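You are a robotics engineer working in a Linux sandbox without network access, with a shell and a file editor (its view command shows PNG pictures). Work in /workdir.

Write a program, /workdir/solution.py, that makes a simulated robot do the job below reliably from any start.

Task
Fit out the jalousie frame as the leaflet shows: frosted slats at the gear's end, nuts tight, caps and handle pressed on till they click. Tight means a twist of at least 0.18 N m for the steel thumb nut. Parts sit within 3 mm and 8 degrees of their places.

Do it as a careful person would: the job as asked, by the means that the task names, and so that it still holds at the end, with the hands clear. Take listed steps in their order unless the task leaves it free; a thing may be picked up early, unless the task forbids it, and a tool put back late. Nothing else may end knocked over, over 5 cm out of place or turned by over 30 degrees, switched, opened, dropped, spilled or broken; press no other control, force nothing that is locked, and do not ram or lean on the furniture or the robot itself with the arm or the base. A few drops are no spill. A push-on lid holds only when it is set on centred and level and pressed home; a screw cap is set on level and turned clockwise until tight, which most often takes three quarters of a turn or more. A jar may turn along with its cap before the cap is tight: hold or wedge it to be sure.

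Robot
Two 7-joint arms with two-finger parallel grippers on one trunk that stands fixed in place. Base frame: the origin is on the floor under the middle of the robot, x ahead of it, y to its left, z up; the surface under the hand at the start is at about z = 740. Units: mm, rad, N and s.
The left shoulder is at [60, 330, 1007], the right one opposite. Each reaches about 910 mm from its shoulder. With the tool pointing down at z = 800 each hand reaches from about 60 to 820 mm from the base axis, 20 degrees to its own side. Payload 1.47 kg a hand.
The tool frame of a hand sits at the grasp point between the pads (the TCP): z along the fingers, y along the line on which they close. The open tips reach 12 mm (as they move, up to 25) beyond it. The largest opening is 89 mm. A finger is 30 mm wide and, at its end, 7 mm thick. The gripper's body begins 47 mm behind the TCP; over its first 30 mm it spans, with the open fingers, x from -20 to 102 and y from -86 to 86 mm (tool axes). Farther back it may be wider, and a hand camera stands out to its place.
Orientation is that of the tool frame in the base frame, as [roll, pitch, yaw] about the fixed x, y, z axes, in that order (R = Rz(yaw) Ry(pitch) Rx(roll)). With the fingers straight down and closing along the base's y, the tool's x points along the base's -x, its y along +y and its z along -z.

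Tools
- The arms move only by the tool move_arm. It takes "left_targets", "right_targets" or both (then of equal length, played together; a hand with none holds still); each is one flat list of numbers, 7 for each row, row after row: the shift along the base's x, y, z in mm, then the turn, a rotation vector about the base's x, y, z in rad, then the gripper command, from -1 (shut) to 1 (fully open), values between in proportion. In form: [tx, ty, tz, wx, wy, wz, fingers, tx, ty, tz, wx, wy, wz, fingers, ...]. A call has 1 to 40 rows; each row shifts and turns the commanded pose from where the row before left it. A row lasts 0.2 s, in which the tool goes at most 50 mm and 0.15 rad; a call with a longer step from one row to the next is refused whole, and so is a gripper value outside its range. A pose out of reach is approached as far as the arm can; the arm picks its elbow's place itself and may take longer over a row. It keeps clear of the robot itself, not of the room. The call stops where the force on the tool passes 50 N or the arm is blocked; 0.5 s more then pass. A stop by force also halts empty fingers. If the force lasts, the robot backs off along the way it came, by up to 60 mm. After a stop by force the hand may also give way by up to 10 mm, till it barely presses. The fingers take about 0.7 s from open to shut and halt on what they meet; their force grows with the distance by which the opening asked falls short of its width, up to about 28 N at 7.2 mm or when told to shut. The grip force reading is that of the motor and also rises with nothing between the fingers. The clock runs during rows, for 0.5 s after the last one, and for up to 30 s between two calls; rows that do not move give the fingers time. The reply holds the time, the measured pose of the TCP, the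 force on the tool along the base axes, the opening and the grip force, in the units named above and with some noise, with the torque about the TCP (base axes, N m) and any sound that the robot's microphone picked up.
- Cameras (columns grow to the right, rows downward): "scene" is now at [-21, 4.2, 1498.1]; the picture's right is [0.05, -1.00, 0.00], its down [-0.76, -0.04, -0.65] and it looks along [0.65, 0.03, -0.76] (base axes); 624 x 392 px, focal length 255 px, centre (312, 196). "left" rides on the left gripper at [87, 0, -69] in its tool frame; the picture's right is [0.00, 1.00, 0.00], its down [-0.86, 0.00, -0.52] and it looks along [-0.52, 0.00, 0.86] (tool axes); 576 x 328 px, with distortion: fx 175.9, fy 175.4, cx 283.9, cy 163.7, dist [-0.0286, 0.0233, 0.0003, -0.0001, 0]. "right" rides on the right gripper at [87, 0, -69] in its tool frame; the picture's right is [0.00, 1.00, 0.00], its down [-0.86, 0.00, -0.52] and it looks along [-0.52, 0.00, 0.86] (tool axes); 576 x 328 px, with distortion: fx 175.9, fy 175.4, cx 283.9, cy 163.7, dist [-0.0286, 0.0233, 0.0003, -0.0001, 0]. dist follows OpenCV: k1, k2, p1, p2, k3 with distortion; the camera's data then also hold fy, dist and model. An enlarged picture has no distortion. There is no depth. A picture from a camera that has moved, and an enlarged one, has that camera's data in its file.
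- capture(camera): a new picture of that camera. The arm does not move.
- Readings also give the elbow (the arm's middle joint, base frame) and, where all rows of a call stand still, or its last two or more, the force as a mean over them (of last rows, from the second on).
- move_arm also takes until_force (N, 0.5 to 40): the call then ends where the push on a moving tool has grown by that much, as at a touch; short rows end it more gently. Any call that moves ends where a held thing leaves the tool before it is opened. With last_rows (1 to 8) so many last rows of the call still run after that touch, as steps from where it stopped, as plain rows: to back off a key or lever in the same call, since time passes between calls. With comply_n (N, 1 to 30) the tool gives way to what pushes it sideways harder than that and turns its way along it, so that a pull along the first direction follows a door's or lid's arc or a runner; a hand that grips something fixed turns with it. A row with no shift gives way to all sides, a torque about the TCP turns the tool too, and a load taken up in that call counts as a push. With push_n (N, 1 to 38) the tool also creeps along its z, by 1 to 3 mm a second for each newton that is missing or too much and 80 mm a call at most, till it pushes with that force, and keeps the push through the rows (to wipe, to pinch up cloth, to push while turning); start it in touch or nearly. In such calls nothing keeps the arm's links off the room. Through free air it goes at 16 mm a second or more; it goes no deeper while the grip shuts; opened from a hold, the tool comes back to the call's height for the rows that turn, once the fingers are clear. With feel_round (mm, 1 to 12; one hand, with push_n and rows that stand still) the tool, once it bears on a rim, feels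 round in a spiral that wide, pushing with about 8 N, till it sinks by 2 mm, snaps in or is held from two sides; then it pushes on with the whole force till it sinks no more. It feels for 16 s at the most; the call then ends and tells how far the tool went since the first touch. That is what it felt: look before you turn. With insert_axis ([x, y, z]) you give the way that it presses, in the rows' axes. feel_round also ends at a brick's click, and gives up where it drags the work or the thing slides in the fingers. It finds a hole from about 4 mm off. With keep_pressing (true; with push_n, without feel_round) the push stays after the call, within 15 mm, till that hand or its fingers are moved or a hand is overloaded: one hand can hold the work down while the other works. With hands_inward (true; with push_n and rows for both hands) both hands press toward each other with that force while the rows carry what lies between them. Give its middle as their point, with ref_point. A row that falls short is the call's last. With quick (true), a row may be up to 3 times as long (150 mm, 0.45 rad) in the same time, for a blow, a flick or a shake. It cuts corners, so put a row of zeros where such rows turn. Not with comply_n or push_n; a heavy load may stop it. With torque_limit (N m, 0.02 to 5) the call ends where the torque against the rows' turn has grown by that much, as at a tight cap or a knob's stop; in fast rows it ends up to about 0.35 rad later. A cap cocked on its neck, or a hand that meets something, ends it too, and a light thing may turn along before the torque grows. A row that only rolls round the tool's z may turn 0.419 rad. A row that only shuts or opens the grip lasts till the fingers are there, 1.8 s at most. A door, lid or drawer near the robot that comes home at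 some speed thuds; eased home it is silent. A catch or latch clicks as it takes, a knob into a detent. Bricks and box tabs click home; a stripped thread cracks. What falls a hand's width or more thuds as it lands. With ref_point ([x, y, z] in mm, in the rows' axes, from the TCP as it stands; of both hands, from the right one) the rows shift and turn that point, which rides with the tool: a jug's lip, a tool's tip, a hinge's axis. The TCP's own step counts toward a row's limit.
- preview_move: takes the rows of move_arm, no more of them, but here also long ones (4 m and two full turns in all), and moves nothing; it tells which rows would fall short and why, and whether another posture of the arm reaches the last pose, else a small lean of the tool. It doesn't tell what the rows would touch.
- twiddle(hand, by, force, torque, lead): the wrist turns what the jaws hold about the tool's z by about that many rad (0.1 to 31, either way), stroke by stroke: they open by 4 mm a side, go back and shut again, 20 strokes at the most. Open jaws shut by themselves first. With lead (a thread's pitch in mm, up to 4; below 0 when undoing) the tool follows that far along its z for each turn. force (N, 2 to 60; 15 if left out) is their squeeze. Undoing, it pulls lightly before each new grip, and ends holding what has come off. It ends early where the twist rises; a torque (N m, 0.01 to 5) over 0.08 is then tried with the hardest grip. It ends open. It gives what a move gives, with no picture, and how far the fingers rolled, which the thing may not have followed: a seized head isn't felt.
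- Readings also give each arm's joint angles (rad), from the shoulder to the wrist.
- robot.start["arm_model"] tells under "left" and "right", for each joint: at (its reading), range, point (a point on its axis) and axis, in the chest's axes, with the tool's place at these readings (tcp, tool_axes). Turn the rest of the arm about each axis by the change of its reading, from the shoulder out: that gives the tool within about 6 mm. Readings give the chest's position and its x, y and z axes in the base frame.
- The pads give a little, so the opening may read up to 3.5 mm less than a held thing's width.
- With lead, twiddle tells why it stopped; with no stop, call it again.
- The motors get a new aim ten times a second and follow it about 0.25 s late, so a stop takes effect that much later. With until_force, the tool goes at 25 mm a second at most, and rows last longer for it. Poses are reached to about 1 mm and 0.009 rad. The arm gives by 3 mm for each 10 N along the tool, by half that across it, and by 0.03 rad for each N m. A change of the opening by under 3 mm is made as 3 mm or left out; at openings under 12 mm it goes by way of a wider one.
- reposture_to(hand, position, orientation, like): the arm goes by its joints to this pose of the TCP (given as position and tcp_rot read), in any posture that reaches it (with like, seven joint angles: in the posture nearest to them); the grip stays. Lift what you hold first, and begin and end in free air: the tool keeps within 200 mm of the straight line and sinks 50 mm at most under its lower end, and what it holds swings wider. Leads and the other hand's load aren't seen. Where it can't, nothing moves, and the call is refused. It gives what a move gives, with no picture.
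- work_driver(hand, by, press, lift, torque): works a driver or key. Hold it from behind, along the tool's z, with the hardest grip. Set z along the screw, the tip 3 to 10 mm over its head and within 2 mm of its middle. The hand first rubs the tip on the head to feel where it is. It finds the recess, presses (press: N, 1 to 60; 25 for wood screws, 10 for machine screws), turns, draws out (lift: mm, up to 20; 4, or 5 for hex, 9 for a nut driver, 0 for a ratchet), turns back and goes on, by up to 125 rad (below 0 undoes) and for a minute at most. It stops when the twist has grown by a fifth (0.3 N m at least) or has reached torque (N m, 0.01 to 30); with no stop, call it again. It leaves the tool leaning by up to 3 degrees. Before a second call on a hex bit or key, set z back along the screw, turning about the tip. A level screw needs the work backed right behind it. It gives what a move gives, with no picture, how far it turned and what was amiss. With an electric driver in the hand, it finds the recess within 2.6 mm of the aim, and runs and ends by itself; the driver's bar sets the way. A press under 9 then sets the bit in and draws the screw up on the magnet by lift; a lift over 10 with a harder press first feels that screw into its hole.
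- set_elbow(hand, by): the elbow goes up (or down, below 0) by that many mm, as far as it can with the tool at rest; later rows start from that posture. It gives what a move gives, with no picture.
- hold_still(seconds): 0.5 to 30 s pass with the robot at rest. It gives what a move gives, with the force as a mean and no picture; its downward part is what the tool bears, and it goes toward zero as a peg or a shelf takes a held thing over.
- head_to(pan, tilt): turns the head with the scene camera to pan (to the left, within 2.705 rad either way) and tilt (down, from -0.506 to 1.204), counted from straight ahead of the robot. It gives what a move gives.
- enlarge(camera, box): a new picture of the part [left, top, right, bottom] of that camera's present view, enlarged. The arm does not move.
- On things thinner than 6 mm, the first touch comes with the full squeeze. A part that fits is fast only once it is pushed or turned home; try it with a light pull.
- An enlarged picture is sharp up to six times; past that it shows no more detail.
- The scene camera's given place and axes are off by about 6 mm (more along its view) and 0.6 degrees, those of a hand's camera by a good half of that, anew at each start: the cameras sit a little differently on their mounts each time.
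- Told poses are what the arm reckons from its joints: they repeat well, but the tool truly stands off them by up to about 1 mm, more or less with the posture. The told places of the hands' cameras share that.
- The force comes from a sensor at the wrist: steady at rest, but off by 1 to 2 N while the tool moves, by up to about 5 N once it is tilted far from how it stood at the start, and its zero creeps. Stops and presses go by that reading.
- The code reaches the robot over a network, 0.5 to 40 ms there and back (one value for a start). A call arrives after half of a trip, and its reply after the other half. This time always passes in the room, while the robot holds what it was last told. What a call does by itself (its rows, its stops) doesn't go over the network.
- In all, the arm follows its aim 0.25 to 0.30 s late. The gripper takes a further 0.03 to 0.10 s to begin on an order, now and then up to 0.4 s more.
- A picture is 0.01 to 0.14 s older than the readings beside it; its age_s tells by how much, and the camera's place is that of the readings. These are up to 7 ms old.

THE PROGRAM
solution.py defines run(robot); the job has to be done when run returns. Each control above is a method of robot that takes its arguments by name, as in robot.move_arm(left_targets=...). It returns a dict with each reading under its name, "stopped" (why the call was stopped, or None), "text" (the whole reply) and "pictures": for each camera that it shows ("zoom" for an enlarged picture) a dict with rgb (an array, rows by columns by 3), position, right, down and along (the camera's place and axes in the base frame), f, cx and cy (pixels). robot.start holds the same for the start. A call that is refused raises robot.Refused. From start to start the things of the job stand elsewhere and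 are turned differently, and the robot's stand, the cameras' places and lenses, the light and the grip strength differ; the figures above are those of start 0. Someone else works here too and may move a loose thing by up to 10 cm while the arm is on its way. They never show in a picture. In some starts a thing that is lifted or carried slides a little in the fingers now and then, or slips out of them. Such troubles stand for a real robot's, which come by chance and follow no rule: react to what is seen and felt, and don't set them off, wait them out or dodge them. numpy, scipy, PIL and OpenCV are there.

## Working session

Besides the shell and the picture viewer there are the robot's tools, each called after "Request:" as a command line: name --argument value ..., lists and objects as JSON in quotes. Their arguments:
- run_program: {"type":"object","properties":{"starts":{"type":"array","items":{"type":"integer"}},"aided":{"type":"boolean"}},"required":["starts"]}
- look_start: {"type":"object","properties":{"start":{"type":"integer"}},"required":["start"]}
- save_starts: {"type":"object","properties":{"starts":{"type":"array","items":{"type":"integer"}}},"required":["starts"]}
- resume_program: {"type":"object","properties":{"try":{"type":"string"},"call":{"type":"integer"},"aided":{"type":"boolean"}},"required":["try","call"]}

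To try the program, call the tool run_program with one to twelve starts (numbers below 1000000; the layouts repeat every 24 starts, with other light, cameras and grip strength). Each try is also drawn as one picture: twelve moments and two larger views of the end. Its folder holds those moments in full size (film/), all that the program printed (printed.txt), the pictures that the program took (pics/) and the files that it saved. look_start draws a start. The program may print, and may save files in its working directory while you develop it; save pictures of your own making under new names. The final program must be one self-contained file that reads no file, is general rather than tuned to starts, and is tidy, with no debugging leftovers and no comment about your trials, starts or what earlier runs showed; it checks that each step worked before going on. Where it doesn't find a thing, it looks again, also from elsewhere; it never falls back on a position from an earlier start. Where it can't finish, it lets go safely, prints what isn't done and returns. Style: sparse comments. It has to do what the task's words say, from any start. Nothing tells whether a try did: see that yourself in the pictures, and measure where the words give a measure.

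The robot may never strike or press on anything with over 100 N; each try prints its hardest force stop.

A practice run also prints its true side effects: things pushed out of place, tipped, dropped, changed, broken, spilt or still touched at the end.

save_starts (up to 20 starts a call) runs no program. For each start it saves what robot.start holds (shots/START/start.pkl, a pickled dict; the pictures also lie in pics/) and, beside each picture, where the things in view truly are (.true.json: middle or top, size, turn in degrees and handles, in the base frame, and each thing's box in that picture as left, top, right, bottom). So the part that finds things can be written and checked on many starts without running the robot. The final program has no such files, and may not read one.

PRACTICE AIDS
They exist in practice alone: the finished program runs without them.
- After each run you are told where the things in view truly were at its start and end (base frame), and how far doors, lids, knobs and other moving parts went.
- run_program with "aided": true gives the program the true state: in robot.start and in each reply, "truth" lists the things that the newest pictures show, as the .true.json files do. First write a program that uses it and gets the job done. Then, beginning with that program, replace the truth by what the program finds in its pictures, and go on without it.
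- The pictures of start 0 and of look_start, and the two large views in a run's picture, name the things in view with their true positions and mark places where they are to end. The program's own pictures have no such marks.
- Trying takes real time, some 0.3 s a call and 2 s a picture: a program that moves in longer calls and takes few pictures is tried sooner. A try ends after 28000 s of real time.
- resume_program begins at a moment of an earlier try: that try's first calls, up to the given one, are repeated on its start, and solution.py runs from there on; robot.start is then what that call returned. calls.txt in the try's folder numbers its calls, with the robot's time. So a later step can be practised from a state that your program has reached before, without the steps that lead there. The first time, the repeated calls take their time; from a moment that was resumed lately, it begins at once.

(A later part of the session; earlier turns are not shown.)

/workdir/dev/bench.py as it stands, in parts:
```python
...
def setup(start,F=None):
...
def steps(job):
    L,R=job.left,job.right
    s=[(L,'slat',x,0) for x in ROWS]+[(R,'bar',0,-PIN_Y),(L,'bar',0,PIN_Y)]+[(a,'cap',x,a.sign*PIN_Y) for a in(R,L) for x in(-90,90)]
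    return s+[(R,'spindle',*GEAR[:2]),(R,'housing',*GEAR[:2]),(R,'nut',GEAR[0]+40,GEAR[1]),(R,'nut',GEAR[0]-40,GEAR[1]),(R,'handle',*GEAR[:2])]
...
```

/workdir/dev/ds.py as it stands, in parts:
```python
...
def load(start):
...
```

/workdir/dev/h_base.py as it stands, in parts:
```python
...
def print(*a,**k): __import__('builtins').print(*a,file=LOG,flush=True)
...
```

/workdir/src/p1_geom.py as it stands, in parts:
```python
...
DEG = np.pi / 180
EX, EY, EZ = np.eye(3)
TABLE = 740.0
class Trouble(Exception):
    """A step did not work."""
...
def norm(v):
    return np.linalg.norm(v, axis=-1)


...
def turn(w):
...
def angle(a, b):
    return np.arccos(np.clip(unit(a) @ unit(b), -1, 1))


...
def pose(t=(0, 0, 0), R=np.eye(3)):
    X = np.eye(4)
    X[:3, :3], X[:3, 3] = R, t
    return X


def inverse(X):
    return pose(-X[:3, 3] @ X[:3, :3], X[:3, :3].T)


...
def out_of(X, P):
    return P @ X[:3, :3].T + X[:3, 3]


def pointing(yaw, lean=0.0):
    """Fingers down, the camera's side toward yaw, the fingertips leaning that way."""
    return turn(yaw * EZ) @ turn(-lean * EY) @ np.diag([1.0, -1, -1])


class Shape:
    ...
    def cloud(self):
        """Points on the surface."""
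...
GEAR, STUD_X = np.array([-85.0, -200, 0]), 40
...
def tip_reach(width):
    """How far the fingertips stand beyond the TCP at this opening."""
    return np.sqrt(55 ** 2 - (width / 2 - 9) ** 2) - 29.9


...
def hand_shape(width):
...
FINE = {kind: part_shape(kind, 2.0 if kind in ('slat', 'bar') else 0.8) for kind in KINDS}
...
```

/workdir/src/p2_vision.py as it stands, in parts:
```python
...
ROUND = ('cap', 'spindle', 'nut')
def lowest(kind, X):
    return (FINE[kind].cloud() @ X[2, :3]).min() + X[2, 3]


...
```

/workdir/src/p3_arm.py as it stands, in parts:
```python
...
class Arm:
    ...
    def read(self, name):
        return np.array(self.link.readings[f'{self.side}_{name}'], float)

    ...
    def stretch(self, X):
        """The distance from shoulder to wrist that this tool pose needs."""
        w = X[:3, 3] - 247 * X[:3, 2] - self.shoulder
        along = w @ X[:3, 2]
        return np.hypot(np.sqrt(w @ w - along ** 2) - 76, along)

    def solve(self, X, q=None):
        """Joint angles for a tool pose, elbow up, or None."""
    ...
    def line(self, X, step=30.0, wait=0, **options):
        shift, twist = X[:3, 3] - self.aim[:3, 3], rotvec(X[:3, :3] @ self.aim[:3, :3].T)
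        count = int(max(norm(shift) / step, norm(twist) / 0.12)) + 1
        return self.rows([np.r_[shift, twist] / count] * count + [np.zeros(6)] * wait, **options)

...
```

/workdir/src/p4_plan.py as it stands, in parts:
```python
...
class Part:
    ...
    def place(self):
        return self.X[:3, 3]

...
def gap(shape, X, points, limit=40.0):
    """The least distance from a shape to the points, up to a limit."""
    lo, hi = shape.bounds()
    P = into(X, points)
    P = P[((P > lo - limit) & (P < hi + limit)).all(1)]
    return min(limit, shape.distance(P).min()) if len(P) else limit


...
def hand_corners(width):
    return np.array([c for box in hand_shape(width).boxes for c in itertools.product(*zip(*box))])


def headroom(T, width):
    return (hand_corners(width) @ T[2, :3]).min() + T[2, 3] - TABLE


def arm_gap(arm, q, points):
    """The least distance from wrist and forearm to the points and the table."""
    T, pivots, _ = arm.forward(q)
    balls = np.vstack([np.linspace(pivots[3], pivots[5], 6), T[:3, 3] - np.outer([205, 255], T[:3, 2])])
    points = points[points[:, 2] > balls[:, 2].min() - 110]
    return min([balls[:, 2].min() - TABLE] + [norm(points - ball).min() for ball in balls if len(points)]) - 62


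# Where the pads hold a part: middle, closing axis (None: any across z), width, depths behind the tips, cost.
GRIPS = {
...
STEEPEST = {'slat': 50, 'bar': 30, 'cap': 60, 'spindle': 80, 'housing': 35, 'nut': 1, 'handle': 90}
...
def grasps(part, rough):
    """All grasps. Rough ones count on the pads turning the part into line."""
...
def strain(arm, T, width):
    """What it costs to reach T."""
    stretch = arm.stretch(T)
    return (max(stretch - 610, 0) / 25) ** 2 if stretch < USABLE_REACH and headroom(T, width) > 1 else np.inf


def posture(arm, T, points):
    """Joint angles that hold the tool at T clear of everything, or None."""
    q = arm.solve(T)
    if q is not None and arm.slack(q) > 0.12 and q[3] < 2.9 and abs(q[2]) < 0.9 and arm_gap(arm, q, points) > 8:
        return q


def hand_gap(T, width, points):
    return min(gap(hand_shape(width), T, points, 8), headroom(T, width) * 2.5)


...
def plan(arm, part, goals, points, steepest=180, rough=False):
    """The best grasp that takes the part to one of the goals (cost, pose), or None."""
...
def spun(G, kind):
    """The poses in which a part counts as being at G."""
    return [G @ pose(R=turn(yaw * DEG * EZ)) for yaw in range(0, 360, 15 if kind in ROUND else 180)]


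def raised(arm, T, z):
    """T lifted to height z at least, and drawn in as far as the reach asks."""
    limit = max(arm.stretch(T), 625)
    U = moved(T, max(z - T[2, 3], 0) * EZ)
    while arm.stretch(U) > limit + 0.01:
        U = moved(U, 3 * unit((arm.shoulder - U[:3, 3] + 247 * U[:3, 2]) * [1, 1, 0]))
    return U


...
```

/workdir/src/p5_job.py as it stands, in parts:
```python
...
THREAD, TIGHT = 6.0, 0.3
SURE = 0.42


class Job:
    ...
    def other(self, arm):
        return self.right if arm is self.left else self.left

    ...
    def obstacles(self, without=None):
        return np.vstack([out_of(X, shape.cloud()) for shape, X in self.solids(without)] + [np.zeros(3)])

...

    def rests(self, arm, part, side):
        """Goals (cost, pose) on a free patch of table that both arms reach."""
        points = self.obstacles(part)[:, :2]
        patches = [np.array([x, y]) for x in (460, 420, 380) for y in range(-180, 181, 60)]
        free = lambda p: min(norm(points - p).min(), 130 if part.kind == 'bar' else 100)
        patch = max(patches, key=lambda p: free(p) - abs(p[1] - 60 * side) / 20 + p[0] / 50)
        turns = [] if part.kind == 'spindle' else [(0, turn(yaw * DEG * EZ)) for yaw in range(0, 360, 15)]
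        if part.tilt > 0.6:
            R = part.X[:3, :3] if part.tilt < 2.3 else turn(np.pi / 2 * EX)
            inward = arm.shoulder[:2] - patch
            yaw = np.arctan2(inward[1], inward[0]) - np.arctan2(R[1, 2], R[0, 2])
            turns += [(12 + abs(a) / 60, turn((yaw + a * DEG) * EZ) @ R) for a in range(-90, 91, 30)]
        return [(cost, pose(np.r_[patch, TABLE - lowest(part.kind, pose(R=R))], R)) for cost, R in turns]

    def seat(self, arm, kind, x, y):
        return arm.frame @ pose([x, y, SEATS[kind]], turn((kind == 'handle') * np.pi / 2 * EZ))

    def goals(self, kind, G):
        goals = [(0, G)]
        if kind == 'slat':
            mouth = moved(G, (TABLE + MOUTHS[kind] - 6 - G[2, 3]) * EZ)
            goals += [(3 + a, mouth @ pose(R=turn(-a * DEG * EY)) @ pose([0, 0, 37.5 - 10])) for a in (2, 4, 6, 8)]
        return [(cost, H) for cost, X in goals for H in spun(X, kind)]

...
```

```bash
cd /workdir && python3 - <<'E'
s=open('src/p5_job.py').read()
a=s.index("    def rests(self"); b=s.index("    def seat(self")
new='''    def patch(self, part, arms):
        """A free spot on the table within easy reach of the arms."""
        points = self.obstacles(part)[:, :2]
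        F, room = self.fixtures['frame'][1], 150 if part.kind == 'bar' else 110
        spots = [out_of(F, np.array([x, y, 0]))[:2] for x in range(-300, 0, 20) for y in range(-540, 200, 20)]
        effort = lambda p: max(abs(norm(p - arm.shoulder[:2]) - 520) for arm in arms)
        return max(spots, key=lambda p: min(norm(points - p).min(), room) - effort(p) / 5)

    def rests(self, part, mover, fitter, goals):
        """Goals (cost, pose) on the table from which the fitter can go on."""
        kind, points, patch = part.kind, self.obstacles(part), self.patch(part, (mover, fitter))
        laid = lambda R: pose(np.r_[patch, TABLE - lowest(kind, pose(R=R))], R)
        around = lambda tilt: [laid(turn(yaw * DEG * EZ) @ turn(tilt * DEG * EX)) for yaw in range(0, 360, 30)]
        standing = [(5, X) for X in around(0)]
        if kind in ('cap', 'nut'):
            yield standing
        elif kind != 'spindle':
            onward = [(plan(fitter, Part(kind, X), goals, points, STEEPEST[kind]), X) for _, X in standing[:6]]
            yield [(grasp.cost, Y) for grasp, X in onward if grasp for Y in spun(X, kind)]
        if kind in LYING:
            onward = [(plan(fitter, Part(kind, X), standing, points) if kind in ('cap', 'nut') else
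                       plan(fitter, Part(kind, X), goals, points, STEEPEST[kind]), X)
                      for X in around(min(LYING[kind], key=lambda tilt: abs(tilt * DEG - part.tilt)))]
            yield [(grasp.cost, X) for grasp, X in onward if grasp]

    def choose(self, part, fitter, mover, G):
        """A grasp that takes the part to G, or else nearer to that, and whether it does the first."""
        points, goals = self.obstacles(part), self.goals(part.kind, G)
        grasp = mover is fitter and plan(fitter, part, goals, points, STEEPEST[part.kind])
        if grasp:
            return grasp, True
        for rests in self.rests(part, mover, fitter, goals):
            grasp = plan(mover, part, rests, points) or plan(mover, part, rests, points, rough=True)
            if grasp:
                return grasp, False
        raise Trouble(f'there is no way to grip the {part.kind}')

'''
s=s[:a]+new+s[b:]
s=s.replace("SURE = 0.42","SURE = 0.42\nLYING = {'cap': (90,), 'nut': (77,), 'spindle': (81, 90, 102), 'handle': (92, 112)}")
open('src/p5_job.py','w').write(s)
E
cd dev; python3 - <<'E'
import json,glob
FR={12:[655,75],13:[705,125],14:[655,75],15:[655,125],16:[655,75],17:[655,175],18:[655,75],19:[705,75]}
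import numpy as np
for s,F in FR.items():
    T={}
    for f in glob.glob(f'/workdir/shots/{s}/pics/*.true.json'):
        j=json.load(open(f)); j=j if isinstance(j,list) else j.get('things',j)
        for t in j: T[(t['name'],tuple(t['centre']))]={k:t[k] for k in('name','centre','yaw','tilt')}
    T=list(T.values()); names=[t['name'] for t in T]
    bars=[t for t in T if t['name']=='link bar']; sl=[t for t in T if 'glass' in t['name']]
    if 'fittings board' not in names:
        a=np.radians(bars[0]['yaw']); c=np.mean([b['centre'] for b in bars],0); T.append(dict(name='fittings board',centre=[c[0]+52*np.cos(a),c[1]+52*np.sin(a),751],yaw=bars[0]['yaw'],tilt=0))
    if 'slat holder' not in names and len(sl)==4: T.append(dict(name='slat holder',centre=np.mean([b['centre'] for b in sl],0).tolist(),yaw=sl[0]['yaw'],tilt=0))
    if 'jalousie leaflet' not in names: T.append(dict(name='jalousie leaflet',centre=[F[0]+280,F[1],873],yaw=-90,tilt=0))
    print(s,len(sl),[(t['centre'],t['yaw']) for t in T if t['name']=='slat holder'])
    json.dump(dict(T=T,F=F),open(f'truth{s}.json','w'))
E
cat > t_plan.py <<'E'
from bench import *
kinds=sys.argv[1].split(',')
for s in map(int,sys.argv[2:]):
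    job=setup(s); print('start',s,job.right.frame[:2,3])
    for arm,k,x,y in steps(job):
        c=[p for p in job.parts if p.kind==k and not p.fitted and (k!='slat' or p.frosted==(x<0))]
        if not c: print('   no',k); continue
        part=min(c,key=lambda p:p.place[0]); G=job.seat(arm,k,x,y); t=time.time(); log='(%.0f,%.0f t%.0f)'%(*part.place[:2],part.tilt/DEG)
        for i in range(4 if k in kinds or kinds==['all'] else 0):
            near=norm((part.place-arm.shoulder)[:2])<740 or part.place[1]*arm.sign>0
            mover=arm if near else job.other(arm)
            try: g,final=job.choose(part,arm,mover,G)
            except Trouble as e: log+=' FAIL'; break
            part.X=g.goal
            log+=' %s%s c%.1f w%d l%.0f/%.0f'%(mover.side[0],'' if final else '>(%.0f,%.0f t%.0f)'%(*part.place[:2],part.tilt/DEG),g.cost,g.width,angle(g.T[:3,2],-EZ)/DEG,angle((g.goal@inverse(g.hold))[:3,2],-EZ)/DEG)
            if final: break
        else: log+=' LOOP' if k in kinds or kinds==['all'] else ''
        if k in kinds or kinds==['all']: print('  ',k,x,y,log,'%.0fs'%(time.time()-t),flush=True)
        part.X,part.fitted=G,True
E
(python3 t_plan.py all 0 1 2 3 > /tmp/a.txt 2>&1 &  python3 t_plan.py all 13 4 5 17 > /tmp/b.txt 2>&1; wait); cat /tmp/a.txt /tmp/b.txt
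```

```text
12 4 [([666.5, 432.0, 789.0], -76.0)]
13 4 [([731.25, 492.5, 789.0], -66.0)]
14 4 [([709.0, 431.5, 789.0], -112.0)]
15 4 [([627.5, 479.0, 789.0], -97.0)]
16 4 [([677.0, 413.0, 789.0], -59.0)]
17 4 [([625.0, 497.0, 761.0], -117.0)]
18 4 [([665.0, 391.5, 789.0], -73.0)]
19 4 [([622.0, 425.0, 761.0], -88.0)]
start 0 [655.  75.]
   slat -90 0 (623,419 t0) l c1.2 w5 l5/5 1s
   slat -30 0 (723,416 t0) l c1.2 w5 l5/5 1s
   slat 30 0 (573,420 t0) l c1.2 w5 l5/5 1s
   slat 90 0 (673,418 t0) l c2.4 w5 l25/25 1s
   bar 0 -145 (625,-187 t0) r c3.0 w18 l0/0 0s
   bar 0 145 (629,-239 t0) r>(355,-5 t0) c5.8 w18 l0/0 l c4.0 w18 l0/0 2s
   cap -90 -145 (487,-453 t0) r c1.9 w15 l0/0 3s
   cap 90 -145 (513,-299 t0) r c3.4 w15 l10/10 8s
   cap -90 145 (555,-296 t0) r>(375,-5 t0) c6.4 w15 l0/0 l c2.0 w15 l0/0 6s
   cap 90 145 (651,-465 t0) r>(375,-5 t0) c6.0 w15 l0/0 l c2.2 w15 l0/0 4s
   spindle -85.0 -200.0 (726,-412 t0) r c1.0 w18 l0/0 1s
   housing -85.0 -200.0 (794,-238 t8) r c1.0 w34 l12/5 0s
   nut -45.0 -200.0 (598,-293 t0) r c1.0 w25 l0/0 0s
   nut -125.0 -200.0 (695,-326 t77) r>(355,95 t0) c8.5 w25 l10/67 r c1.0 w25 l0/0 2s
   handle -85.0 -200.0 (894,-311 t112) FAIL 5s
start 1 [705.  25.]
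   slat -90 0 (584,323 t0) l c1.2 w5 l5/5 1s
   slat -30 0 (684,328 t0) l c1.3 w5 l0/0 1s
   slat 30 0 (534,321 t0) l c2.5 w5 l30/30 1s
   slat 90 0 (634,326 t0) l c14.1 w5 l35/35 2s
   bar 0 -145 (735,-267 t0) r c3.0 w18 l0/0 0s
   bar 0 145 (735,-319 t0) r>(405,25 t0) c5.8 w18 l0/0 l c4.0 w18 l0/0 2s
   cap -90 -145 (541,-431 t0) r c2.0 w15 l0/0 4s
   cap 90 -145 (561,-372 t0) r c4.8 w15 l15/15 3s
   cap -90 145 (657,-370 t0) r>(445,5 t0) c6.4 w15 l0/0 l c1.9 w15 l0/0 6s
   cap 90 145 (754,-507 t0) r>(445,5 t0) c6.2 w15 l5/5 l c4.2 w15 l15/15 4s
   spindle -85.0 -200.0 (575,-490 t0) r c1.0 w18 l0/0 1s
   housing -85.0 -200.0 (458,-485 t0) r c0.9 w34 l0/0 0s
   nut -45.0 -200.0 (693,-517 t76) r>(425,45 t0) c7.7 w25 l30/46 r c1.0 w25 l0/0 1s
   nut -125.0 -200.0 (700,-370 t0) r c1.0 w25 l0/0 0s
   handle -85.0 -200.0 (799,-391 t112) FAIL 7s
start 2 [655.  75.]
   slat -90 0 (587,403 t0) l c1.2 w5 l5/5 1s
   slat -30 0 (686,390 t0) l c1.2 w5 l5/5 1s
   slat 30 0 (537,410 t0) l c1.2 w5 l5/5 1s
   slat 90 0 (636,396 t0) l c2.4 w5 l25/25 1s
   bar 0 -145 (685,-217 t0) r c3.0 w18 l0/0 0s
   bar 0 145 (685,-269 t0) r>(355,-5 t0) c5.8 w18 l0/0 l c4.0 w18 l0/0 2s
   cap -90 -145 (453,-238 t0) r c2.0 w15 l0/0 3s
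   cap 90 -145 (519,-393 t0) r c3.1 w15 l15/15 3s
   cap -90 145 (577,-449 t0) r>(375,-5 t0) c5.9 w15 l0/0 l c2.0 w15 l0/0 5s
   cap 90 145 (592,-327 t0) r>(375,-5 t0) c6.4 w15 l0/0 l c2.2 w15 l0/0 5s
   spindle -85.0 -200.0 (404,-261 t0) r c1.0 w18 l0/0 1s
   housing -85.0 -200.0 (807,-342 t0) r c1.7 w34 l20/20 1s
   nut -45.0 -200.0 (637,-330 t76) r>(355,95 t0) c17.9 w25 l60/16 r c1.0 w25 l0/0 12s
   nut -125.0 -200.0 (664,-508 t76) r>(355,95 t0) c8.3 w25 l10/66 r c1.0 w25 l0/0 2s
   handle -85.0 -200.0 (747,-469 t112) FAIL 6s
start 3 [655. -25.]
   slat -90 0 (631,320 t0) l c1.2 w5 l5/5 1s
   slat -30 0 (729,303 t0) l c1.2 w5 l5/5 1s
   slat 30 0 (582,329 t0) l c1.7 w5 l15/15 1s
   slat 90 0 (680,311 t0) l c3.9 w5 l30/30 2s
   bar 0 -145 (705,-308 t0) r c3.0 w18 l0/0 1s
   bar 0 145 (709,-360 t0) r>(355,-25 t0) c5.8 w18 l0/0 l c4.0 w18 l0/0 2s
   cap -90 -145 (509,-405 t0) r c2.2 w15 l0/0 4s
   cap 90 -145 (581,-363 t0) r c2.7 w15 l5/5 7s
   cap -90 145 (638,-430 t0) r>(395,-5 t0) c6.4 w15 l0/0 l c1.9 w15 l0/0 6s
   cap 90 145 (638,-466 t0) r>(395,-5 t0) c6.4 w15 l0/0 l c2.8 w15 l5/5 5s
   spindle -85.0 -200.0 (715,-210 t0) r c1.2 w18 l0/0 2s
   housing -85.0 -200.0 (850,-586 t0) r c3.8 w34 l35/35 1s
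   nut -45.0 -200.0 (700,-575 t76) r>(355,95 t0) c9.8 w25 l0/76 r c1.0 w25 l0/0 1s
   nut -125.0 -200.0 (707,-416 t76) r>(355,95 t0) c8.4 w25 l30/46 r c1.0 w25 l0/0 4s
   handle -85.0 -200.0 (779,-454 t93) r c6.5 w48 l20/73 2s
start 13 [705. 125.]
   slat -90 0 (708,482 t0) l c1.2 w5 l5/5 1s
   slat -30 0 (800,523 t0) l>(405,-55 t0) c10.6 w5 l40/40 l c1.1 w5 l0/0 5s
   slat 30 0 (663,462 t0) l c1.6 w5 l10/10 1s
   slat 90 0 (754,503 t0) l c13.2 w5 l30/31 2s
   bar 0 -145 (735,-167 t0) r c4.7 w18 l5/5 1s
   bar 0 145 (735,-219 t0) r>(405,-35 t0) c5.8 w18 l0/0 l c4.0 w18 l0/0 2s
   cap -90 -145 (543,-368 t0) r c2.1 w15 l0/0 4s
   cap 90 -145 (577,-225 t0) r c6.7 w15 l30/30 2s
   cap -90 145 (635,-433 t0) r>(425,5 t0) c6.0 w15 l0/0 l c2.0 w15 l0/0 5s
   cap 90 145 (654,-285 t0) r>(425,5 t0) c6.3 w15 l0/0 l c3.8 w15 l15/15 6s
   spindle -85.0 -200.0 (762,-413 t0) r c1.0 w18 l5/5 1s
   housing -85.0 -200.0 (810,-100 t0) r c1.8 w34 l25/25 0s
   nut -45.0 -200.0 (685,-419 t76) r>(425,45 t0) c7.5 w25 l30/46 r c1.0 w25 l0/0 1s
   nut -125.0 -200.0 (700,-270 t0) r c1.0 w25 l0/0 0s
   handle -85.0 -200.0 (741,-331 t92) r>(425,45 t92) c10.8 w48 l5/5 r c4.5 w48 l20/72 12s
start 4 [655. -25.]
   slat -90 0 (635,336 t0) l c1.2 w5 l5/5 1s
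   slat -30 0 (734,352 t0) l c1.2 w5 l0/0 0s
   slat 30 0 (586,327 t0) l c1.7 w5 l15/15 1s
   slat 90 0 (685,344 t0) l c3.9 w5 l30/30 2s
   bar 0 -145 (685,-321 t0) r c3.0 w18 l0/0 1s
   bar 0 145 (685,-369 t0) r>(355,-25 t0) c5.8 w18 l0/0 l c4.0 w18 l0/0 2s
   cap -90 -145 (427,-376 t0) r c2.0 w15 l0/0 3s
   cap 90 -145 (490,-436 t0) r c2.5 w15 l5/5 3s
   cap -90 145 (549,-526 t0) r>(395,-5 t0) c6.0 w15 l0/0 l c1.9 w15 l0/0 5s
   cap 90 145 (607,-420 t0) r>(395,-5 t0) c6.4 w15 l0/0 l c2.8 w15 l5/5 6s
   spindle -85.0 -200.0 (613,-284 t81) r>(355,95 t81) c15.0 w8 l15/15 r c4.9 w18 l10/71 54s
   housing -85.0 -200.0 (913,-404 t0) r>(355,95 t0) c5.1 w34 l45/45 r c1.0 w34 l0/0 5s
   nut -45.0 -200.0 (641,-515 t76) r>(355,95 t0) c11.0 w25 l5/71 r c1.0 w25 l0/0 3s
   nut -125.0 -200.0 (650,-420 t0) r c1.0 w25 l0/0 0s
   handle -85.0 -200.0 (677,-568 t112) FAIL 6s
start 5 [655.  75.]
   slat -90 0 (588,405 t0) l c1.2 w5 l5/5 1s
   slat -30 0 (686,427 t0) l c1.3 w5 l5/5 1s
   slat 30 0 (540,394 t0) l c1.3 w5 l5/5 1s
   slat 90 0 (637,416 t0) l c2.4 w5 l25/25 1s
   bar 0 -145 (696,-233 t0) r c3.0 w18 l0/0 0s
   bar 0 145 (697,-285 t0) r>(355,-5 t0) c5.8 w18 l0/0 l c4.0 w18 l0/0 2s
   cap -90 -145 (439,-370 t0) r c1.9 w15 l0/0 4s
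   cap 90 -145 (539,-476 t0) r c3.1 w15 l10/10 3s
   cap -90 145 (578,-338 t0) r>(375,-5 t0) c6.4 w15 l0/0 l c2.0 w15 l0/0 6s
   cap 90 145 (608,-364 t0) r>(375,-5 t0) c6.4 w15 l0/0 l c2.1 w15 l0/0 5s
   spindle -85.0 -200.0 (871,-402 t90) r>(355,95 t90) c17.3 w56 l30/30 r c7.7 w8 l65/25 18s
   housing -85.0 -200.0 (722,-145 t0) r c0.9 w34 l0/0 1s
   nut -45.0 -200.0 (660,-365 t76) r>(355,95 t0) c12.2 w25 l15/61 r c1.0 w25 l0/0 4s
   nut -125.0 -200.0 (670,-457 t76) r>(355,95 t0) c7.5 w25 l15/61 r c1.0 w25 l0/0 1s
   handle -85.0 -200.0 (777,-395 t92) r>(355,95 t92) c13.7 w32 l5/5 r c4.5 w48 l20/72 20s
start 17 [655. 175.]
   slat -90 0 (603,509 t0) l c1.1 w5 l0/0 0s
   slat -30 0 (691,463 t0) l c1.2 w5 l0/0 0s
   slat 30 0 (558,532 t0) l c1.1 w5 l0/0 0s
   slat 90 0 (647,486 t0) l c1.5 w5 l10/10 1s
   bar 0 -145 (702,-105 t0) r c3.2 w18 l0/0 1s
   bar 0 145 (702,-157 t0) r>(355,-5 t0) c5.8 w18 l0/0 l c4.0 w18 l0/0 2s
   cap -90 -145 (487,-359 t0) r c1.9 w15 l0/0 3s
   cap 90 -145 (504,-225 t0) r c4.8 w15 l15/15 2s
   cap -90 145 (556,-181 t89) FAIL 3s
   cap 90 145 (623,-208 t0) r>(395,-5 t0) c6.4 w15 l0/0 l c2.0 w15 l0/0 5s
   spindle -85.0 -200.0 (435,-237 t0) r c1.0 w18 l0/0 1s
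   housing -85.0 -200.0 (882,-361 t0) r c2.5 w34 l35/35 0s
   nut -45.0 -200.0 (649,-335 t76) r>(355,95 t0) c7.9 w25 l30/46 r c1.0 w25 l0/0 2s
   nut -125.0 -200.0 (666,-208 t0) r c1.0 w25 l0/0 0s
   handle -85.0 -200.0 (774,-223 t112) r c9.4 w48 l55/57 1s
```

```bash
cd /workdir/dev && cat > t_h.py <<'E'
from bench import *
job=setup(4); R=job.right
for arm,k,x,y in steps(job)[:-1]:
    part=min([p for p in job.parts if p.kind==k and not p.fitted and (k!='slat' or p.frosted==(x<0))],key=lambda p:p.place[0]); part.X,part.fitted=job.seat(arm,k,x,y),True
part=[p for p in job.parts if p.kind=='handle'][0]; pts=job.obstacles(part); G=job.seat(R,'handle',*GEAR[:2]); print(G[:3,3])
for yaw in(0,180):
  for lean in range(-90,91,10):
    Rr=pointing(yaw*DEG,lean*DEG); T=pose(G[:3,3]+9*EZ-Rr@[0,0,tip_reach(48)-4],Rr); q=R.solve(T)
    print(yaw,lean,'st %.0f gap %.1f %.1f'%(R.stretch(T),hand_gap(T,48,pts),hand_gap(T,54,pts)),q, q is not None and round(arm_gap(R,q,pts)))
print('pick')
for p in([355,95],[450,-150],[550,-400]):
 for yaw in range(0,360,30):
  Rm=turn(yaw*DEG*EZ)@turn(112*DEG*EX); X=pose([*p,TABLE-lowest('handle',pose(R=Rm))],Rm); ok=[]
  for g in grasps(Part('handle',X),False):
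    if g.width==48 and g.lean<1.6 and strain(R,g.T,48)<99 and posture(R,g.T,pts) is not None: ok.append((round(g.lean/DEG),round(headroom(g.T,48),1)))
  print(p,yaw,sorted(set(ok))[:8])
E
python3 t_h.py; python3 - <<'E'
import pickle,numpy as np
for s,pts in((0,[(66,289),(300,304),(548,320),(500,230),(452,120)]),):
    p=pickle.load(open(f'/workdir/shots/{s}/start.pkl','rb'))['pictures']['scene']
    for u,v in pts:
        r=np.array(p['along'])+np.array(p['right'])*(u-p['cx'])/p['f']+np.array(p['down'])*(v-p['cy'])/p['f']; print(p['position']+r*(740-p['position'][2])/r[2])
E
```

```text
[ 570. -225.  805.]
0 -90 st 789 gap -95.0 -95.0 None False
0 -80 st 768 gap -49.5 -49.5 None False
0 -70 st 741 gap 3.1 3.1 None False
0 -60 st 709 gap 6.2 3.2 None False
0 -50 st 673 gap 8.0 8.0 None False
0 -40 st 633 gap 8.0 8.0 [0.14 1.06 0.03 0.84 0.08 1.93 0.16] 184
0 -30 st 590 gap 8.0 8.0 [0.15 0.8  0.02 1.26 0.07 1.6  0.15] 206
0 -20 st 545 gap 8.0 8.0 [0.16 0.61 0.02 1.55 0.05 1.32 0.16] 223
0 -10 st 498 gap 8.0 8.0 [0.18 0.46 0.01 1.8  0.03 1.06 0.17] 233
0 0 st 451 gap 8.0 8.0 [0.2  0.34 0.   2.01 0.   0.79 0.2 ] 236
0 10 st 405 gap 8.0 8.0 [ 0.24  0.25 -0.03  2.2  -0.06  0.52  0.26] 233
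0 20 st 362 gap 8.0 8.0 [ 0.32  0.2  -0.11  2.36 -0.21  0.24  0.4 ] 223
0 30 st 325 gap 8.0 8.0 [ 0.83  0.23 -0.63  2.5  -0.23 -0.06  0.48] 206
0 40 st 297 gap 8.0 8.0 [ 0.61  0.28 -0.21  2.57  0.55 -0.41 -0.16] 167
0 50 st 282 gap 8.0 8.0 [ 0.51  0.4  -0.11  2.63  0.41 -0.75 -0.01] 125
0 60 st 279 gap 8.0 8.0 [ 0.48  0.56 -0.08  2.63  0.38 -1.07  0.07] 79
0 70 st 281 gap 8.0 8.0 [ 0.43  0.75 -0.03  2.57  0.38 -1.38  0.09] 32
0 80 st 279 gap 8.0 7.6 None False
0 90 st 283 gap 8.0 7.1 None False
180 -90 st 283 gap -95.0 -95.0 None False
180 -80 st 279 gap -49.5 -49.5 None False
180 -70 st 281 gap 3.1 3.1 None False
180 -60 st 279 gap 8.0 8.0 None False
180 -50 st 282 gap 8.0 8.0 None False
180 -40 st 297 gap 8.0 8.0 [ 0.61  0.28 -0.21  2.57  0.55 -0.41  2.98] 167
180 -30 st 325 gap 8.0 8.0 [ 0.83  0.23 -0.63  2.5  -0.23 -0.06 -2.66] 206
180 -20 st 362 gap 8.0 8.0 [ 0.32  0.2  -0.11  2.36 -0.21  0.24 -2.74] 223
180 -10 st 405 gap 8.0 8.0 [ 0.24  0.25 -0.03  2.2  -0.06  0.52 -2.88] 233
180 0 st 451 gap 8.0 8.0 [ 0.2   0.34  0.    2.01  0.    0.79 -2.94] 236
180 10 st 498 gap 8.0 8.0 [ 0.18  0.46  0.01  1.8   0.03  1.06 -2.97] 233
180 20 st 545 gap 8.0 8.0 [ 0.16  0.61  0.02  1.55  0.05  1.32 -2.99] 223
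180 30 st 590 gap 8.0 8.0 [ 0.15  0.8   0.02  1.26  0.07  1.6  -2.99] 206
180 40 st 633 gap 8.0 8.0 [ 0.14  1.06  0.03  0.84  0.08  1.93 -2.98] 184
180 50 st 673 gap 8.0 8.0 None False
180 60 st 709 gap 6.2 3.2 None False
180 70 st 741 gap 6.0 3.2 None False
180 80 st 768 gap -1.8 -2.0 None False
180 90 st 789 gap -6.0 -6.0 None False
pick
[355, 95] 0 []
[355, 95] 30 []
[355, 95] 60 []
[355, 95] 90 []
[355, 95] 120 []
[355, 95] 150 []
[355, 95] 180 []
[355, 95] 210 []
[355, 95] 240 []
[355, 95] 270 []
[355, 95] 300 []
[355, 95] 330 []
[450, -150] 0 []
[450, -150] 30 []
[450, -150] 60 []
[450, -150] 90 []
[450, -150] 120 []
[450, -150] 150 []
[450, -150] 180 []
[450, -150] 210 []
[450, -150] 240 []
[450, -150] 270 []
[450, -150] 300 []
[450, -150] 330 []
[550, -400] 0 []
[550, -400] 30 []
[550, -400] 60 []
[550, -400] 90 []
[550, -400] 120 []
[550, -400] 150 []
[550, -400] 180 []
[550, -400] 210 []
[550, -400] 240 []
[550, -400] 270 []
[550, -400] 300 []
[550, -400] 330 []
[221.22339549 749.95244566 740.        ]
[213.86116862  50.65684955 740.        ]
[ 206.35581247 -636.39003716  740.        ]
[ 498.97950171 -628.53718234  740.        ]
[1177.94226723 -665.97416176  740.        ]
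```

```bash
cd /workdir && python3 - <<'E'
s=open('src/p4_plan.py').read()
a=s.index("# Where the pads hold a part"); b=s.index("def raised(")
new='''# Where the pads hold a part: middle, closing axis, width, depths behind the tips, cost.
GRIPS = {
    'slat': [((0, y, 26), EX, 5, (14,), abs(y) / 60) for y in range(-90, 91, 30)],
    'bar': [((x, 0, 1), EY, 18, (4,), abs(x) / 40) for x in (0, -60, 60)],
    'cap': [((0, 0, 1), EX, 15, (6, 4), 0), ((0, 0, 4), EX, 15, (4,), 0.8), ((0, 0, 0), EZ, 18, (4,), 3)],
    'spindle': [((0, 0, -2), EX, 18, (6, 4), 0), ((0, 0, 16), EX, 8, (7, 4), 1.5), ((0, 0, 0), EZ, 56, (3,), 4)],
    'housing': [((0, 0, 6), turn(yaw * DEG * EZ)[0], 34, (8, 5), 0) for yaw in range(0, 180, 15)],
    'nut': [((0, 0, 11), EX, 25, (4, 7), 0), ((0, 0, -6), EX, 15, (5,), 2), ((0, 0, 0), EZ, 32, (5,), 3)],
    'handle': [((0, 0, -2), EY, 16, (5,), 0), ((0, 0, 8.5), EX, 48, (4, 2.5), 0.3), ((0, 0, -9), EX, 16, (4,), 2),
               ((0, 0, 0), EZ, 32, (4,), 3)],
}
STEEPEST = {'slat': 55, 'bar': 30, 'cap': 60, 'spindle': 75, 'housing': 35, 'nut': 1, 'handle': 75}
USABLE_REACH = 641.0


class Grasp:
    """A way to hold a kind of part: tool is the tool's pose in the part's frame."""

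    def __init__(self, tool, middle, width, cost):
        self.tool, self.middle, self.width, self.cost = tool, middle, width, cost
        self.lean = angle(tool[:3, 2], -EZ)


class Move:
    """The tool at T with joint angles q, the fingers opening by slack."""

    def __init__(self, cost, T, q, slack):
        self.cost, self.T, self.q, self.slack = cost, T, q, slack


@functools.lru_cache(None)
def grasps(kind):
    found = []
    for middle, axis, width, depths, cost in GRIPS[kind]:
        middle, by_ends = np.array(middle, float), axis[2] > 0
        spots = [(side, depth, 0.3 * rank + (side / 10) ** 2) for rank, depth in enumerate(depths)
                 for side in (0, -7, 7)] + [(side, depths[-1], 2.5) for side in (-11, 11)]
        leans = range(-60, 61, 5) if kind in ('slat', 'bar', 'housing') else range(-175, 181, 5)
        for c, lean in itertools.product((axis, -axis)[:1 + by_ends], (0,) if by_ends and kind in ROUND else leans):
            z = turn(c * lean * DEG) @ (EY if by_ends else -EZ)
            R = np.c_[np.cross(c, z), c, z]
            for side, depth, price in spots:
                tool = pose(middle - R @ [side, 0, tip_reach(width) - depth], R)
                if gap(hand_shape(width + 6), tool, FINE[kind].cloud(), 3) > 1.5:
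                    found.append(Grasp(tool, middle, width, cost + price))
    return found


def spun(X, kind):
    """The poses in which a part looks the same as at X."""
    if kind in ROUND and abs(X[2, 2]) < 0.99:
        X = X @ pose(R=turn(np.arctan2(-X[2, 0], X[2, 1]) * EZ))
    return [X @ pose(R=turn(yaw * DEG * EZ)) for yaw in range(0, 360, 15 if kind in ROUND else 180)]


def strain(arm, T, width):
    """What reach and tilt cost for a stack of tool poses."""
    stretch = arm.stretch(T)
    cost = (np.maximum(stretch - 610, 0) / 25) ** 2 + (np.arccos(np.clip(-T[:, 2, 2], -1, 1)) / 0.9) ** 2
    possible = (stretch < USABLE_REACH) & (headroom(T, width) > 1) & (np.abs(T[:, 2, 1]) < 0.45)
    return np.where(possible, cost + 6 * np.abs(T[:, 2, 1]), np.inf)


def posture(arm, T, points):
    """Joint angles that hold the tool at T clear of everything, or None."""
    q = arm.solve(T)
    if q is not None and arm.slack(q) > 0.12 and q[3] < 2.9 and abs(q[2]) < 0.9 and arm_gap(arm, q, points) > 8:
        return q


class Planner:
    """Chooses grasps among the given obstacle points."""

    def __init__(self, points):
        self.points, self.rated = points, {}

    def rate(self, arm, T, width, slacks, own):
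        key = (arm.side, width, slacks, *np.round(T[:3].ravel() * 50))
        if key not in self.rated:
            near = self.points[norm(self.points - T[:3, 3]) < 230]
            room = lambda w: min(gap(hand_shape(w), T, near, 8), 2.5 * headroom(T, w))
            cramped = lambda room: np.inf if room < 1 else (8 - room) ** 2 / 20
            shut = room(width)
            costs = [(cramped(min(shut, room(width + s))) + 6 / s + s / 60, s) for s in slacks
                     if shut > 1 and (own is None or gap(hand_shape(width + s), T, own, 3) > 1.5)]
            cost, slack = min(costs + [(np.inf, 0)])
            q = posture(arm, T, self.points) if cost < np.inf else None
            cost += np.inf if q is None else (q[6] / 3) ** 2 + (max(q[3] - 2.6, 0) / 0.3) ** 2 + q[2] ** 2
            self.rated[key] = cost, q, slack
        return self.rated[key]

    def cheapest(self, arm, costs, T, width, slacks, budget=60.0, own=None):
        """The best Move to one of the tool poses T, or None."""
        best = None
        for i in np.argsort(costs):
            if costs[i] + 0.9 >= budget:
                break
            more, q, slack = self.rate(arm, T[i], width, slacks, own)
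            if costs[i] + more < budget:
                budget = costs[i] + more
                best = Move(budget, T[i], q, slack)
        return best

    def plan(self, arm, part, goals, steepest=180, rough=False):
        """The best (cost, grasp, pick, place) that takes the part to one of the goals (cost, pose), or None.

        A rough plan counts on the closing pads turning the part into line.
        """
        kind, own = part.kind, out_of(part.X, part.shape.cloud())
        skews = [(0, np.eye(3))]
        if kind == 'slat':
            skews += [(abs(a) / 2, turn(part.X[:3, 1] * a * DEG)) for a in (-6, -3, 3, 6)]
        elif rough:
            skews += [(abs(a) / 4, turn(a * DEG * EZ)) for a in (-24, -12, 12, 24)]
        extras, starts = map(np.array, zip(*[(c, X) for c, _ in skews for X in spun(part.X, kind)]))
        twists = np.repeat([pose(R=Q) for _, Q in skews], len(starts) // len(skews), 0)
        prices, ends = map(np.array, zip(*[(c, X) for c, G in goals for X in spun(G, kind)]))
        options = []
        for g in (g for g in grasps(kind) if g.lean < steepest * DEG + 1e-3):
            middles = starts[:, :3, :3] @ g.middle + starts[:, :3, 3]
            A = twists @ starts @ g.tool
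            A[:, :3, 3] += middles - np.einsum('nij,nj->ni', twists[:, :3, :3], middles)
            a = extras + strain(arm, A, g.width)
            if a.min() < np.inf:
                b = prices + strain(arm, ends @ g.tool, g.width)
                options.append((g.cost + a.min() + b.min(), g, a, A, b))
        best, bound = None, 60.0
        for floor, g, a, A, b in sorted(options, key=lambda o: o[0]):
            if floor + 2 > bound:
                break
            pick = self.cheapest(arm, a, A, g.width, (26, 18, 12, 7), bound - g.cost - b.min() - 0.7, own)
            place = pick and self.cheapest(arm, b, ends @ g.tool, g.width, (11, 6), bound - g.cost - pick.cost)
            if place:
                bound = g.cost + pick.cost + place.cost
                best = bound, g, pick, place
        return best


'''
s=s[:a]+new+s[b:]
s=s.replace("    return (hand_corners(width) @ T[2, :3]).min() + T[2, 3] - TABLE","    return (T[..., 2, :3] @ hand_corners(width).T).min(-1) + T[..., 2, 3] - TABLE")
open('src/p4_plan.py','w').write(s)
s=open('src/p3_arm.py').read()
s=s.replace("""        w = X[:3, 3] - 247 * X[:3, 2] - self.shoulder
        along = w @ X[:3, 2]
        return np.hypot(np.sqrt(w @ w - along ** 2) - 76, along)""","""        w = X[..., :3, 3] - 247 * X[..., :3, 2] - self.shoulder
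        along = (w * X[..., :3, 2]).sum(-1)
        return np.hypot(np.sqrt(np.abs((w * w).sum(-1) - along ** 2)) - 76, along)""")
open('src/p3_arm.py','w').write(s)
s=open('src/p5_job.py').read()
a=s.index("    def patch(self"); b=s.index("    def seat(self")
new='''    def patch(self, part, arms):
        """A free spot on the table within easy reach of the arms."""
        points = self.obstacles(part)[:, :2]
        F, room = self.fixtures['frame'][1], 150 if part.kind == 'bar' else 100
        spots = [out_of(F, np.array([x, y, 0]))[:2] for x in range(-300, 0, 20) for y in range(-560, 200, 20)]
        effort = lambda p: max(abs(norm(p - arm.shoulder[:2]) - 520) + abs(p[1] - arm.shoulder[1]) / 4 for arm in arms)
        return max(spots, key=lambda p: min(norm(points - p).min(), room) - effort(p) / 5)

    def rests(self, planner, part, mover, fitter, goals):
        """Lists of goals (cost, pose) on the table from which the fitter can go on."""
        kind, patch = part.kind, self.patch(part, (mover, fitter))
        laid = lambda R: pose(np.r_[patch, TABLE - lowest(kind, pose(R=R))], R)
        around = lambda tilt, span: [laid(turn(a * DEG * EZ) @ turn(tilt * DEG * EX)) for a in range(0, span, 30)]

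        def onward(poses, goals, steepest):
            plans = [(planner.plan(fitter, Part(kind, X), goals, steepest), X) for X in poses]
            return [(found[0], X) for found, X in plans if found]

        if kind in ('cap', 'nut'):
            standing = [(0, laid(np.eye(3)))]
            yield standing
            yield onward(around(LYING[kind], 360), standing, 180)
        elif kind != 'slat':
            if kind != 'spindle':
                yield onward(around(0, 180), goals, STEEPEST[kind])
            if kind in LYING:
                yield onward(around(LYING[kind], 360), goals, STEEPEST[kind])

    def choose(self, part, fitter, mover, G):
        """A plan that takes the part to G, or else nearer to that, and whether it does the first."""
        planner, goals = Planner(self.obstacles(part)), self.goals(part.kind, G)
        found = mover is fitter and planner.plan(fitter, part, goals, STEEPEST[part.kind])
        if found:
            return found, True
        for rests in filter(None, self.rests(planner, part, mover, fitter, goals)):
            found = planner.plan(mover, part, rests) or planner.plan(mover, part, rests, rough=True)
            if found:
                return found, False
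        raise Trouble(f'there is no way to grip the {part.kind}')

'''
s=s[:a]+new+s[b:]
s=s.replace("LYING = {'cap': (90,), 'nut': (77,), 'spindle': (81, 90, 102), 'handle': (92, 112)}","LYING = {'cap': 90, 'nut': 77, 'spindle': 90, 'handle': 92}")
s=s.replace("        return [(cost, H) for cost, X in goals for H in spun(X, kind)]","        return goals")
open('src/p5_job.py','w').write(s)
s=open('dev/t_plan.py').read()
s=s.replace("try: g,final=","try: (cost,g,pk,pl),final=").replace("part.X=g.goal","part.X=pl.T@inverse(g.tool)").replace("g.cost,g.width,angle(g.T[:3,2],-EZ)/DEG,angle((g.goal@inverse(g.hold))[:3,2],-EZ)/DEG)","cost,g.width,angle(pk.T[:3,2],-EZ)/DEG,angle(pl.T[:3,2],-EZ)/DEG)")
open('dev/t_plan.py','w').write(s)
E
cd dev; export OMP_NUM_THREADS=1 OPENBLAS_NUM_THREADS=1; (python3 t_plan.py all 0 1 2 3 > /tmp/a.txt 2>&1 &  python3 t_plan.py all 13 4 5 17 > /tmp/b.txt 2>&1; wait); cat /tmp/a.txt /tmp/b.txt | grep -v 'slat.* c[12]\.\|bar 0\|t0) r c[12]\.'
```

```text
start 0 [655.  75.]
   cap 90 -145 (513,-299 t0) r c3.7 w15 l10/10 25s
   cap -90 145 (555,-296 t0) r>(395,-5 t0) c2.1 w15 l0/0 l c2.6 w15 l0/0 7s
   cap 90 145 (651,-465 t0) r>(395,-5 t0) c1.4 w15 l0/0 l c2.8 w15 l0/0 6s
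   housing -85.0 -200.0 (794,-238 t8) r c2.3 w34 l13/5 3s
   nut -125.0 -200.0 (695,-326 t77) r>(555,-485 t0) c4.0 w25 l7/70 r c1.7 w25 l0/0 1s
   handle -85.0 -200.0 (894,-311 t112) r>(555,-485 t0) c15.9 w48 l67/45 r c1.8 w48 l0/0 4s
start 1 [705.  25.]
   slat 90 0 (634,326 t0) l c14.9 w5 l35/35 0s
   cap 90 -145 (561,-372 t0) r c5.4 w15 l15/15 8s
   cap -90 145 (657,-370 t0) r>(445,5 t0) c2.1 w15 l0/0 l c2.6 w15 l0/0 6s
   cap 90 145 (754,-507 t0) r>(445,5 t0) c1.7 w15 l5/5 l c4.7 w15 l15/15 10s
   nut -45.0 -200.0 (693,-517 t76) r>(545,-535 t0) c3.1 w25 l31/45 r c1.6 w25 l0/0 1s
   handle -85.0 -200.0 (799,-391 t112) r>(545,-535 t0) c17.1 w48 l67/45 r c1.8 w48 l0/0 2s
start 2 [655.  75.]
   cap 90 -145 (519,-393 t0) r c3.6 w15 l10/10 10s
   cap -90 145 (577,-449 t0) r>(395,-5 t0) c1.7 w15 l0/0 l c2.6 w15 l0/0 4s
   cap 90 145 (592,-327 t0) r>(395,-5 t0) c2.1 w15 l0/0 l c2.8 w15 l0/0 6s
   nut -45.0 -200.0 (637,-330 t76) r>(555,-485 t0) c8.9 w25 l15/75 r c1.7 w25 l0/0 2s
   nut -125.0 -200.0 (664,-508 t76) r>(555,-485 t0) c3.1 w25 l11/65 r c1.5 w25 l0/0 1s
   handle -85.0 -200.0 (747,-469 t112) r>(555,-485 t92) c8.5 w48 l7/13 r c5.0 w48 l27/65 3s
start 3 [655. -25.]
   slat 90 0 (680,311 t0) l c4.1 w5 l35/35 0s
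   cap 90 -145 (581,-363 t0) r c3.2 w15 l5/5 15s
   cap -90 145 (638,-430 t0) r>(415,-25 t0) c2.2 w15 l0/0 l c2.5 w15 l0/0 5s
   cap 90 145 (638,-466 t0) r>(415,-25 t0) c2.1 w15 l0/0 l c3.4 w15 l5/5 10s
   housing -85.0 -200.0 (850,-586 t0) r c4.0 w34 l35/35 0s
   nut -45.0 -200.0 (700,-575 t76) r>(515,-585 t0) c5.4 w25 l1/75 r c1.7 w25 l0/0 1s
   nut -125.0 -200.0 (707,-416 t76) r>(515,-585 t0) c3.7 w25 l31/45 r c1.6 w25 l0/0 1s
   handle -85.0 -200.0 (779,-454 t93) r c6.9 w48 l28/65 1s
start 13 [705. 125.]
   slat -30 0 (800,523 t0) FAIL 0s
   slat 90 0 (754,503 t0) l c14.1 w5 l30/31 0s
   cap 90 -145 (577,-225 t0) r c6.4 w15 l55/55 13s
   cap -90 145 (635,-433 t0) r>(445,5 t0) c1.6 w15 l0/0 l c2.6 w15 l0/0 5s
   cap 90 145 (654,-285 t0) r>(445,5 t0) c2.1 w15 l0/0 l c4.4 w15 l15/15 16s
   nut -45.0 -200.0 (685,-419 t76) r>(565,-435 t0) c2.9 w25 l31/45 r c1.7 w25 l0/0 2s
   handle -85.0 -200.0 (741,-331 t92) r>(565,-435 t92) c8.8 w48 l2/2 r c5.0 w48 l22/70 5s
start 4 [655. -25.]
   slat 90 0 (685,344 t0) l c4.1 w5 l40/40 0s
   cap 90 -145 (490,-436 t0) r c3.1 w15 l5/5 8s
   cap -90 145 (549,-526 t0) r>(415,-25 t0) c1.6 w15 l0/0 l c2.5 w15 l0/0 4s
   cap 90 145 (607,-420 t0) r>(415,-25 t0) c2.1 w15 l0/0 l c3.4 w15 l5/5 11s
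   spindle -85.0 -200.0 (613,-284 t81) r c12.3 w8 l16/75 1s
   housing -85.0 -200.0 (913,-404 t0) r c6.5 w34 l35/35 0s
   nut -45.0 -200.0 (641,-515 t76) r>(495,-585 t0) c6.1 w25 l18/65 r c1.5 w25 l0/0 1s
   handle -85.0 -200.0 (677,-568 t112) r c8.4 w48 l42/70 0s
start 5 [655.  75.]
   cap 90 -145 (539,-476 t0) r c3.6 w15 l10/10 6s
   cap -90 145 (578,-338 t0) r>(395,-5 t0) c2.1 w15 l0/0 l c2.6 w15 l0/0 6s
   cap 90 145 (608,-364 t0) r>(395,-5 t0) c2.1 w15 l0/0 l c2.7 w15 l0/0 7s
   spindle -85.0 -200.0 (871,-402 t90) r>(495,-485 t90) c15.0 w56 l30/0 r c8.1 w8 l65/25 5s
   nut -45.0 -200.0 (660,-365 t76) r>(495,-485 t0) c7.2 w25 l18/65 r c1.6 w25 l0/0 1s
   nut -125.0 -200.0 (670,-457 t76) r>(495,-485 t0) c3.0 w25 l11/65 r c1.6 w25 l0/0 1s
   handle -85.0 -200.0 (777,-395 t92) r>(495,-485 t92) c12.0 w32 l5/5 r c5.0 w48 l22/70 4s
start 17 [655. 175.]
   cap 90 -145 (504,-225 t0) r c5.1 w15 l15/15 6s
   cap -90 145 (556,-181 t89) FAIL 1s
   cap 90 145 (623,-208 t0) r>(415,-5 t0) c2.1 w15 l0/0 l c2.6 w15 l0/0 6s
   housing -85.0 -200.0 (882,-361 t0) r c3.1 w34 l35/35 0s
   nut -45.0 -200.0 (649,-335 t76) r>(575,-385 t0) c2.9 w25 l26/50 r c1.7 w25 l0/0 1s
   handle -85.0 -200.0 (774,-223 t112) r c8.8 w48 l57/55 0s
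```

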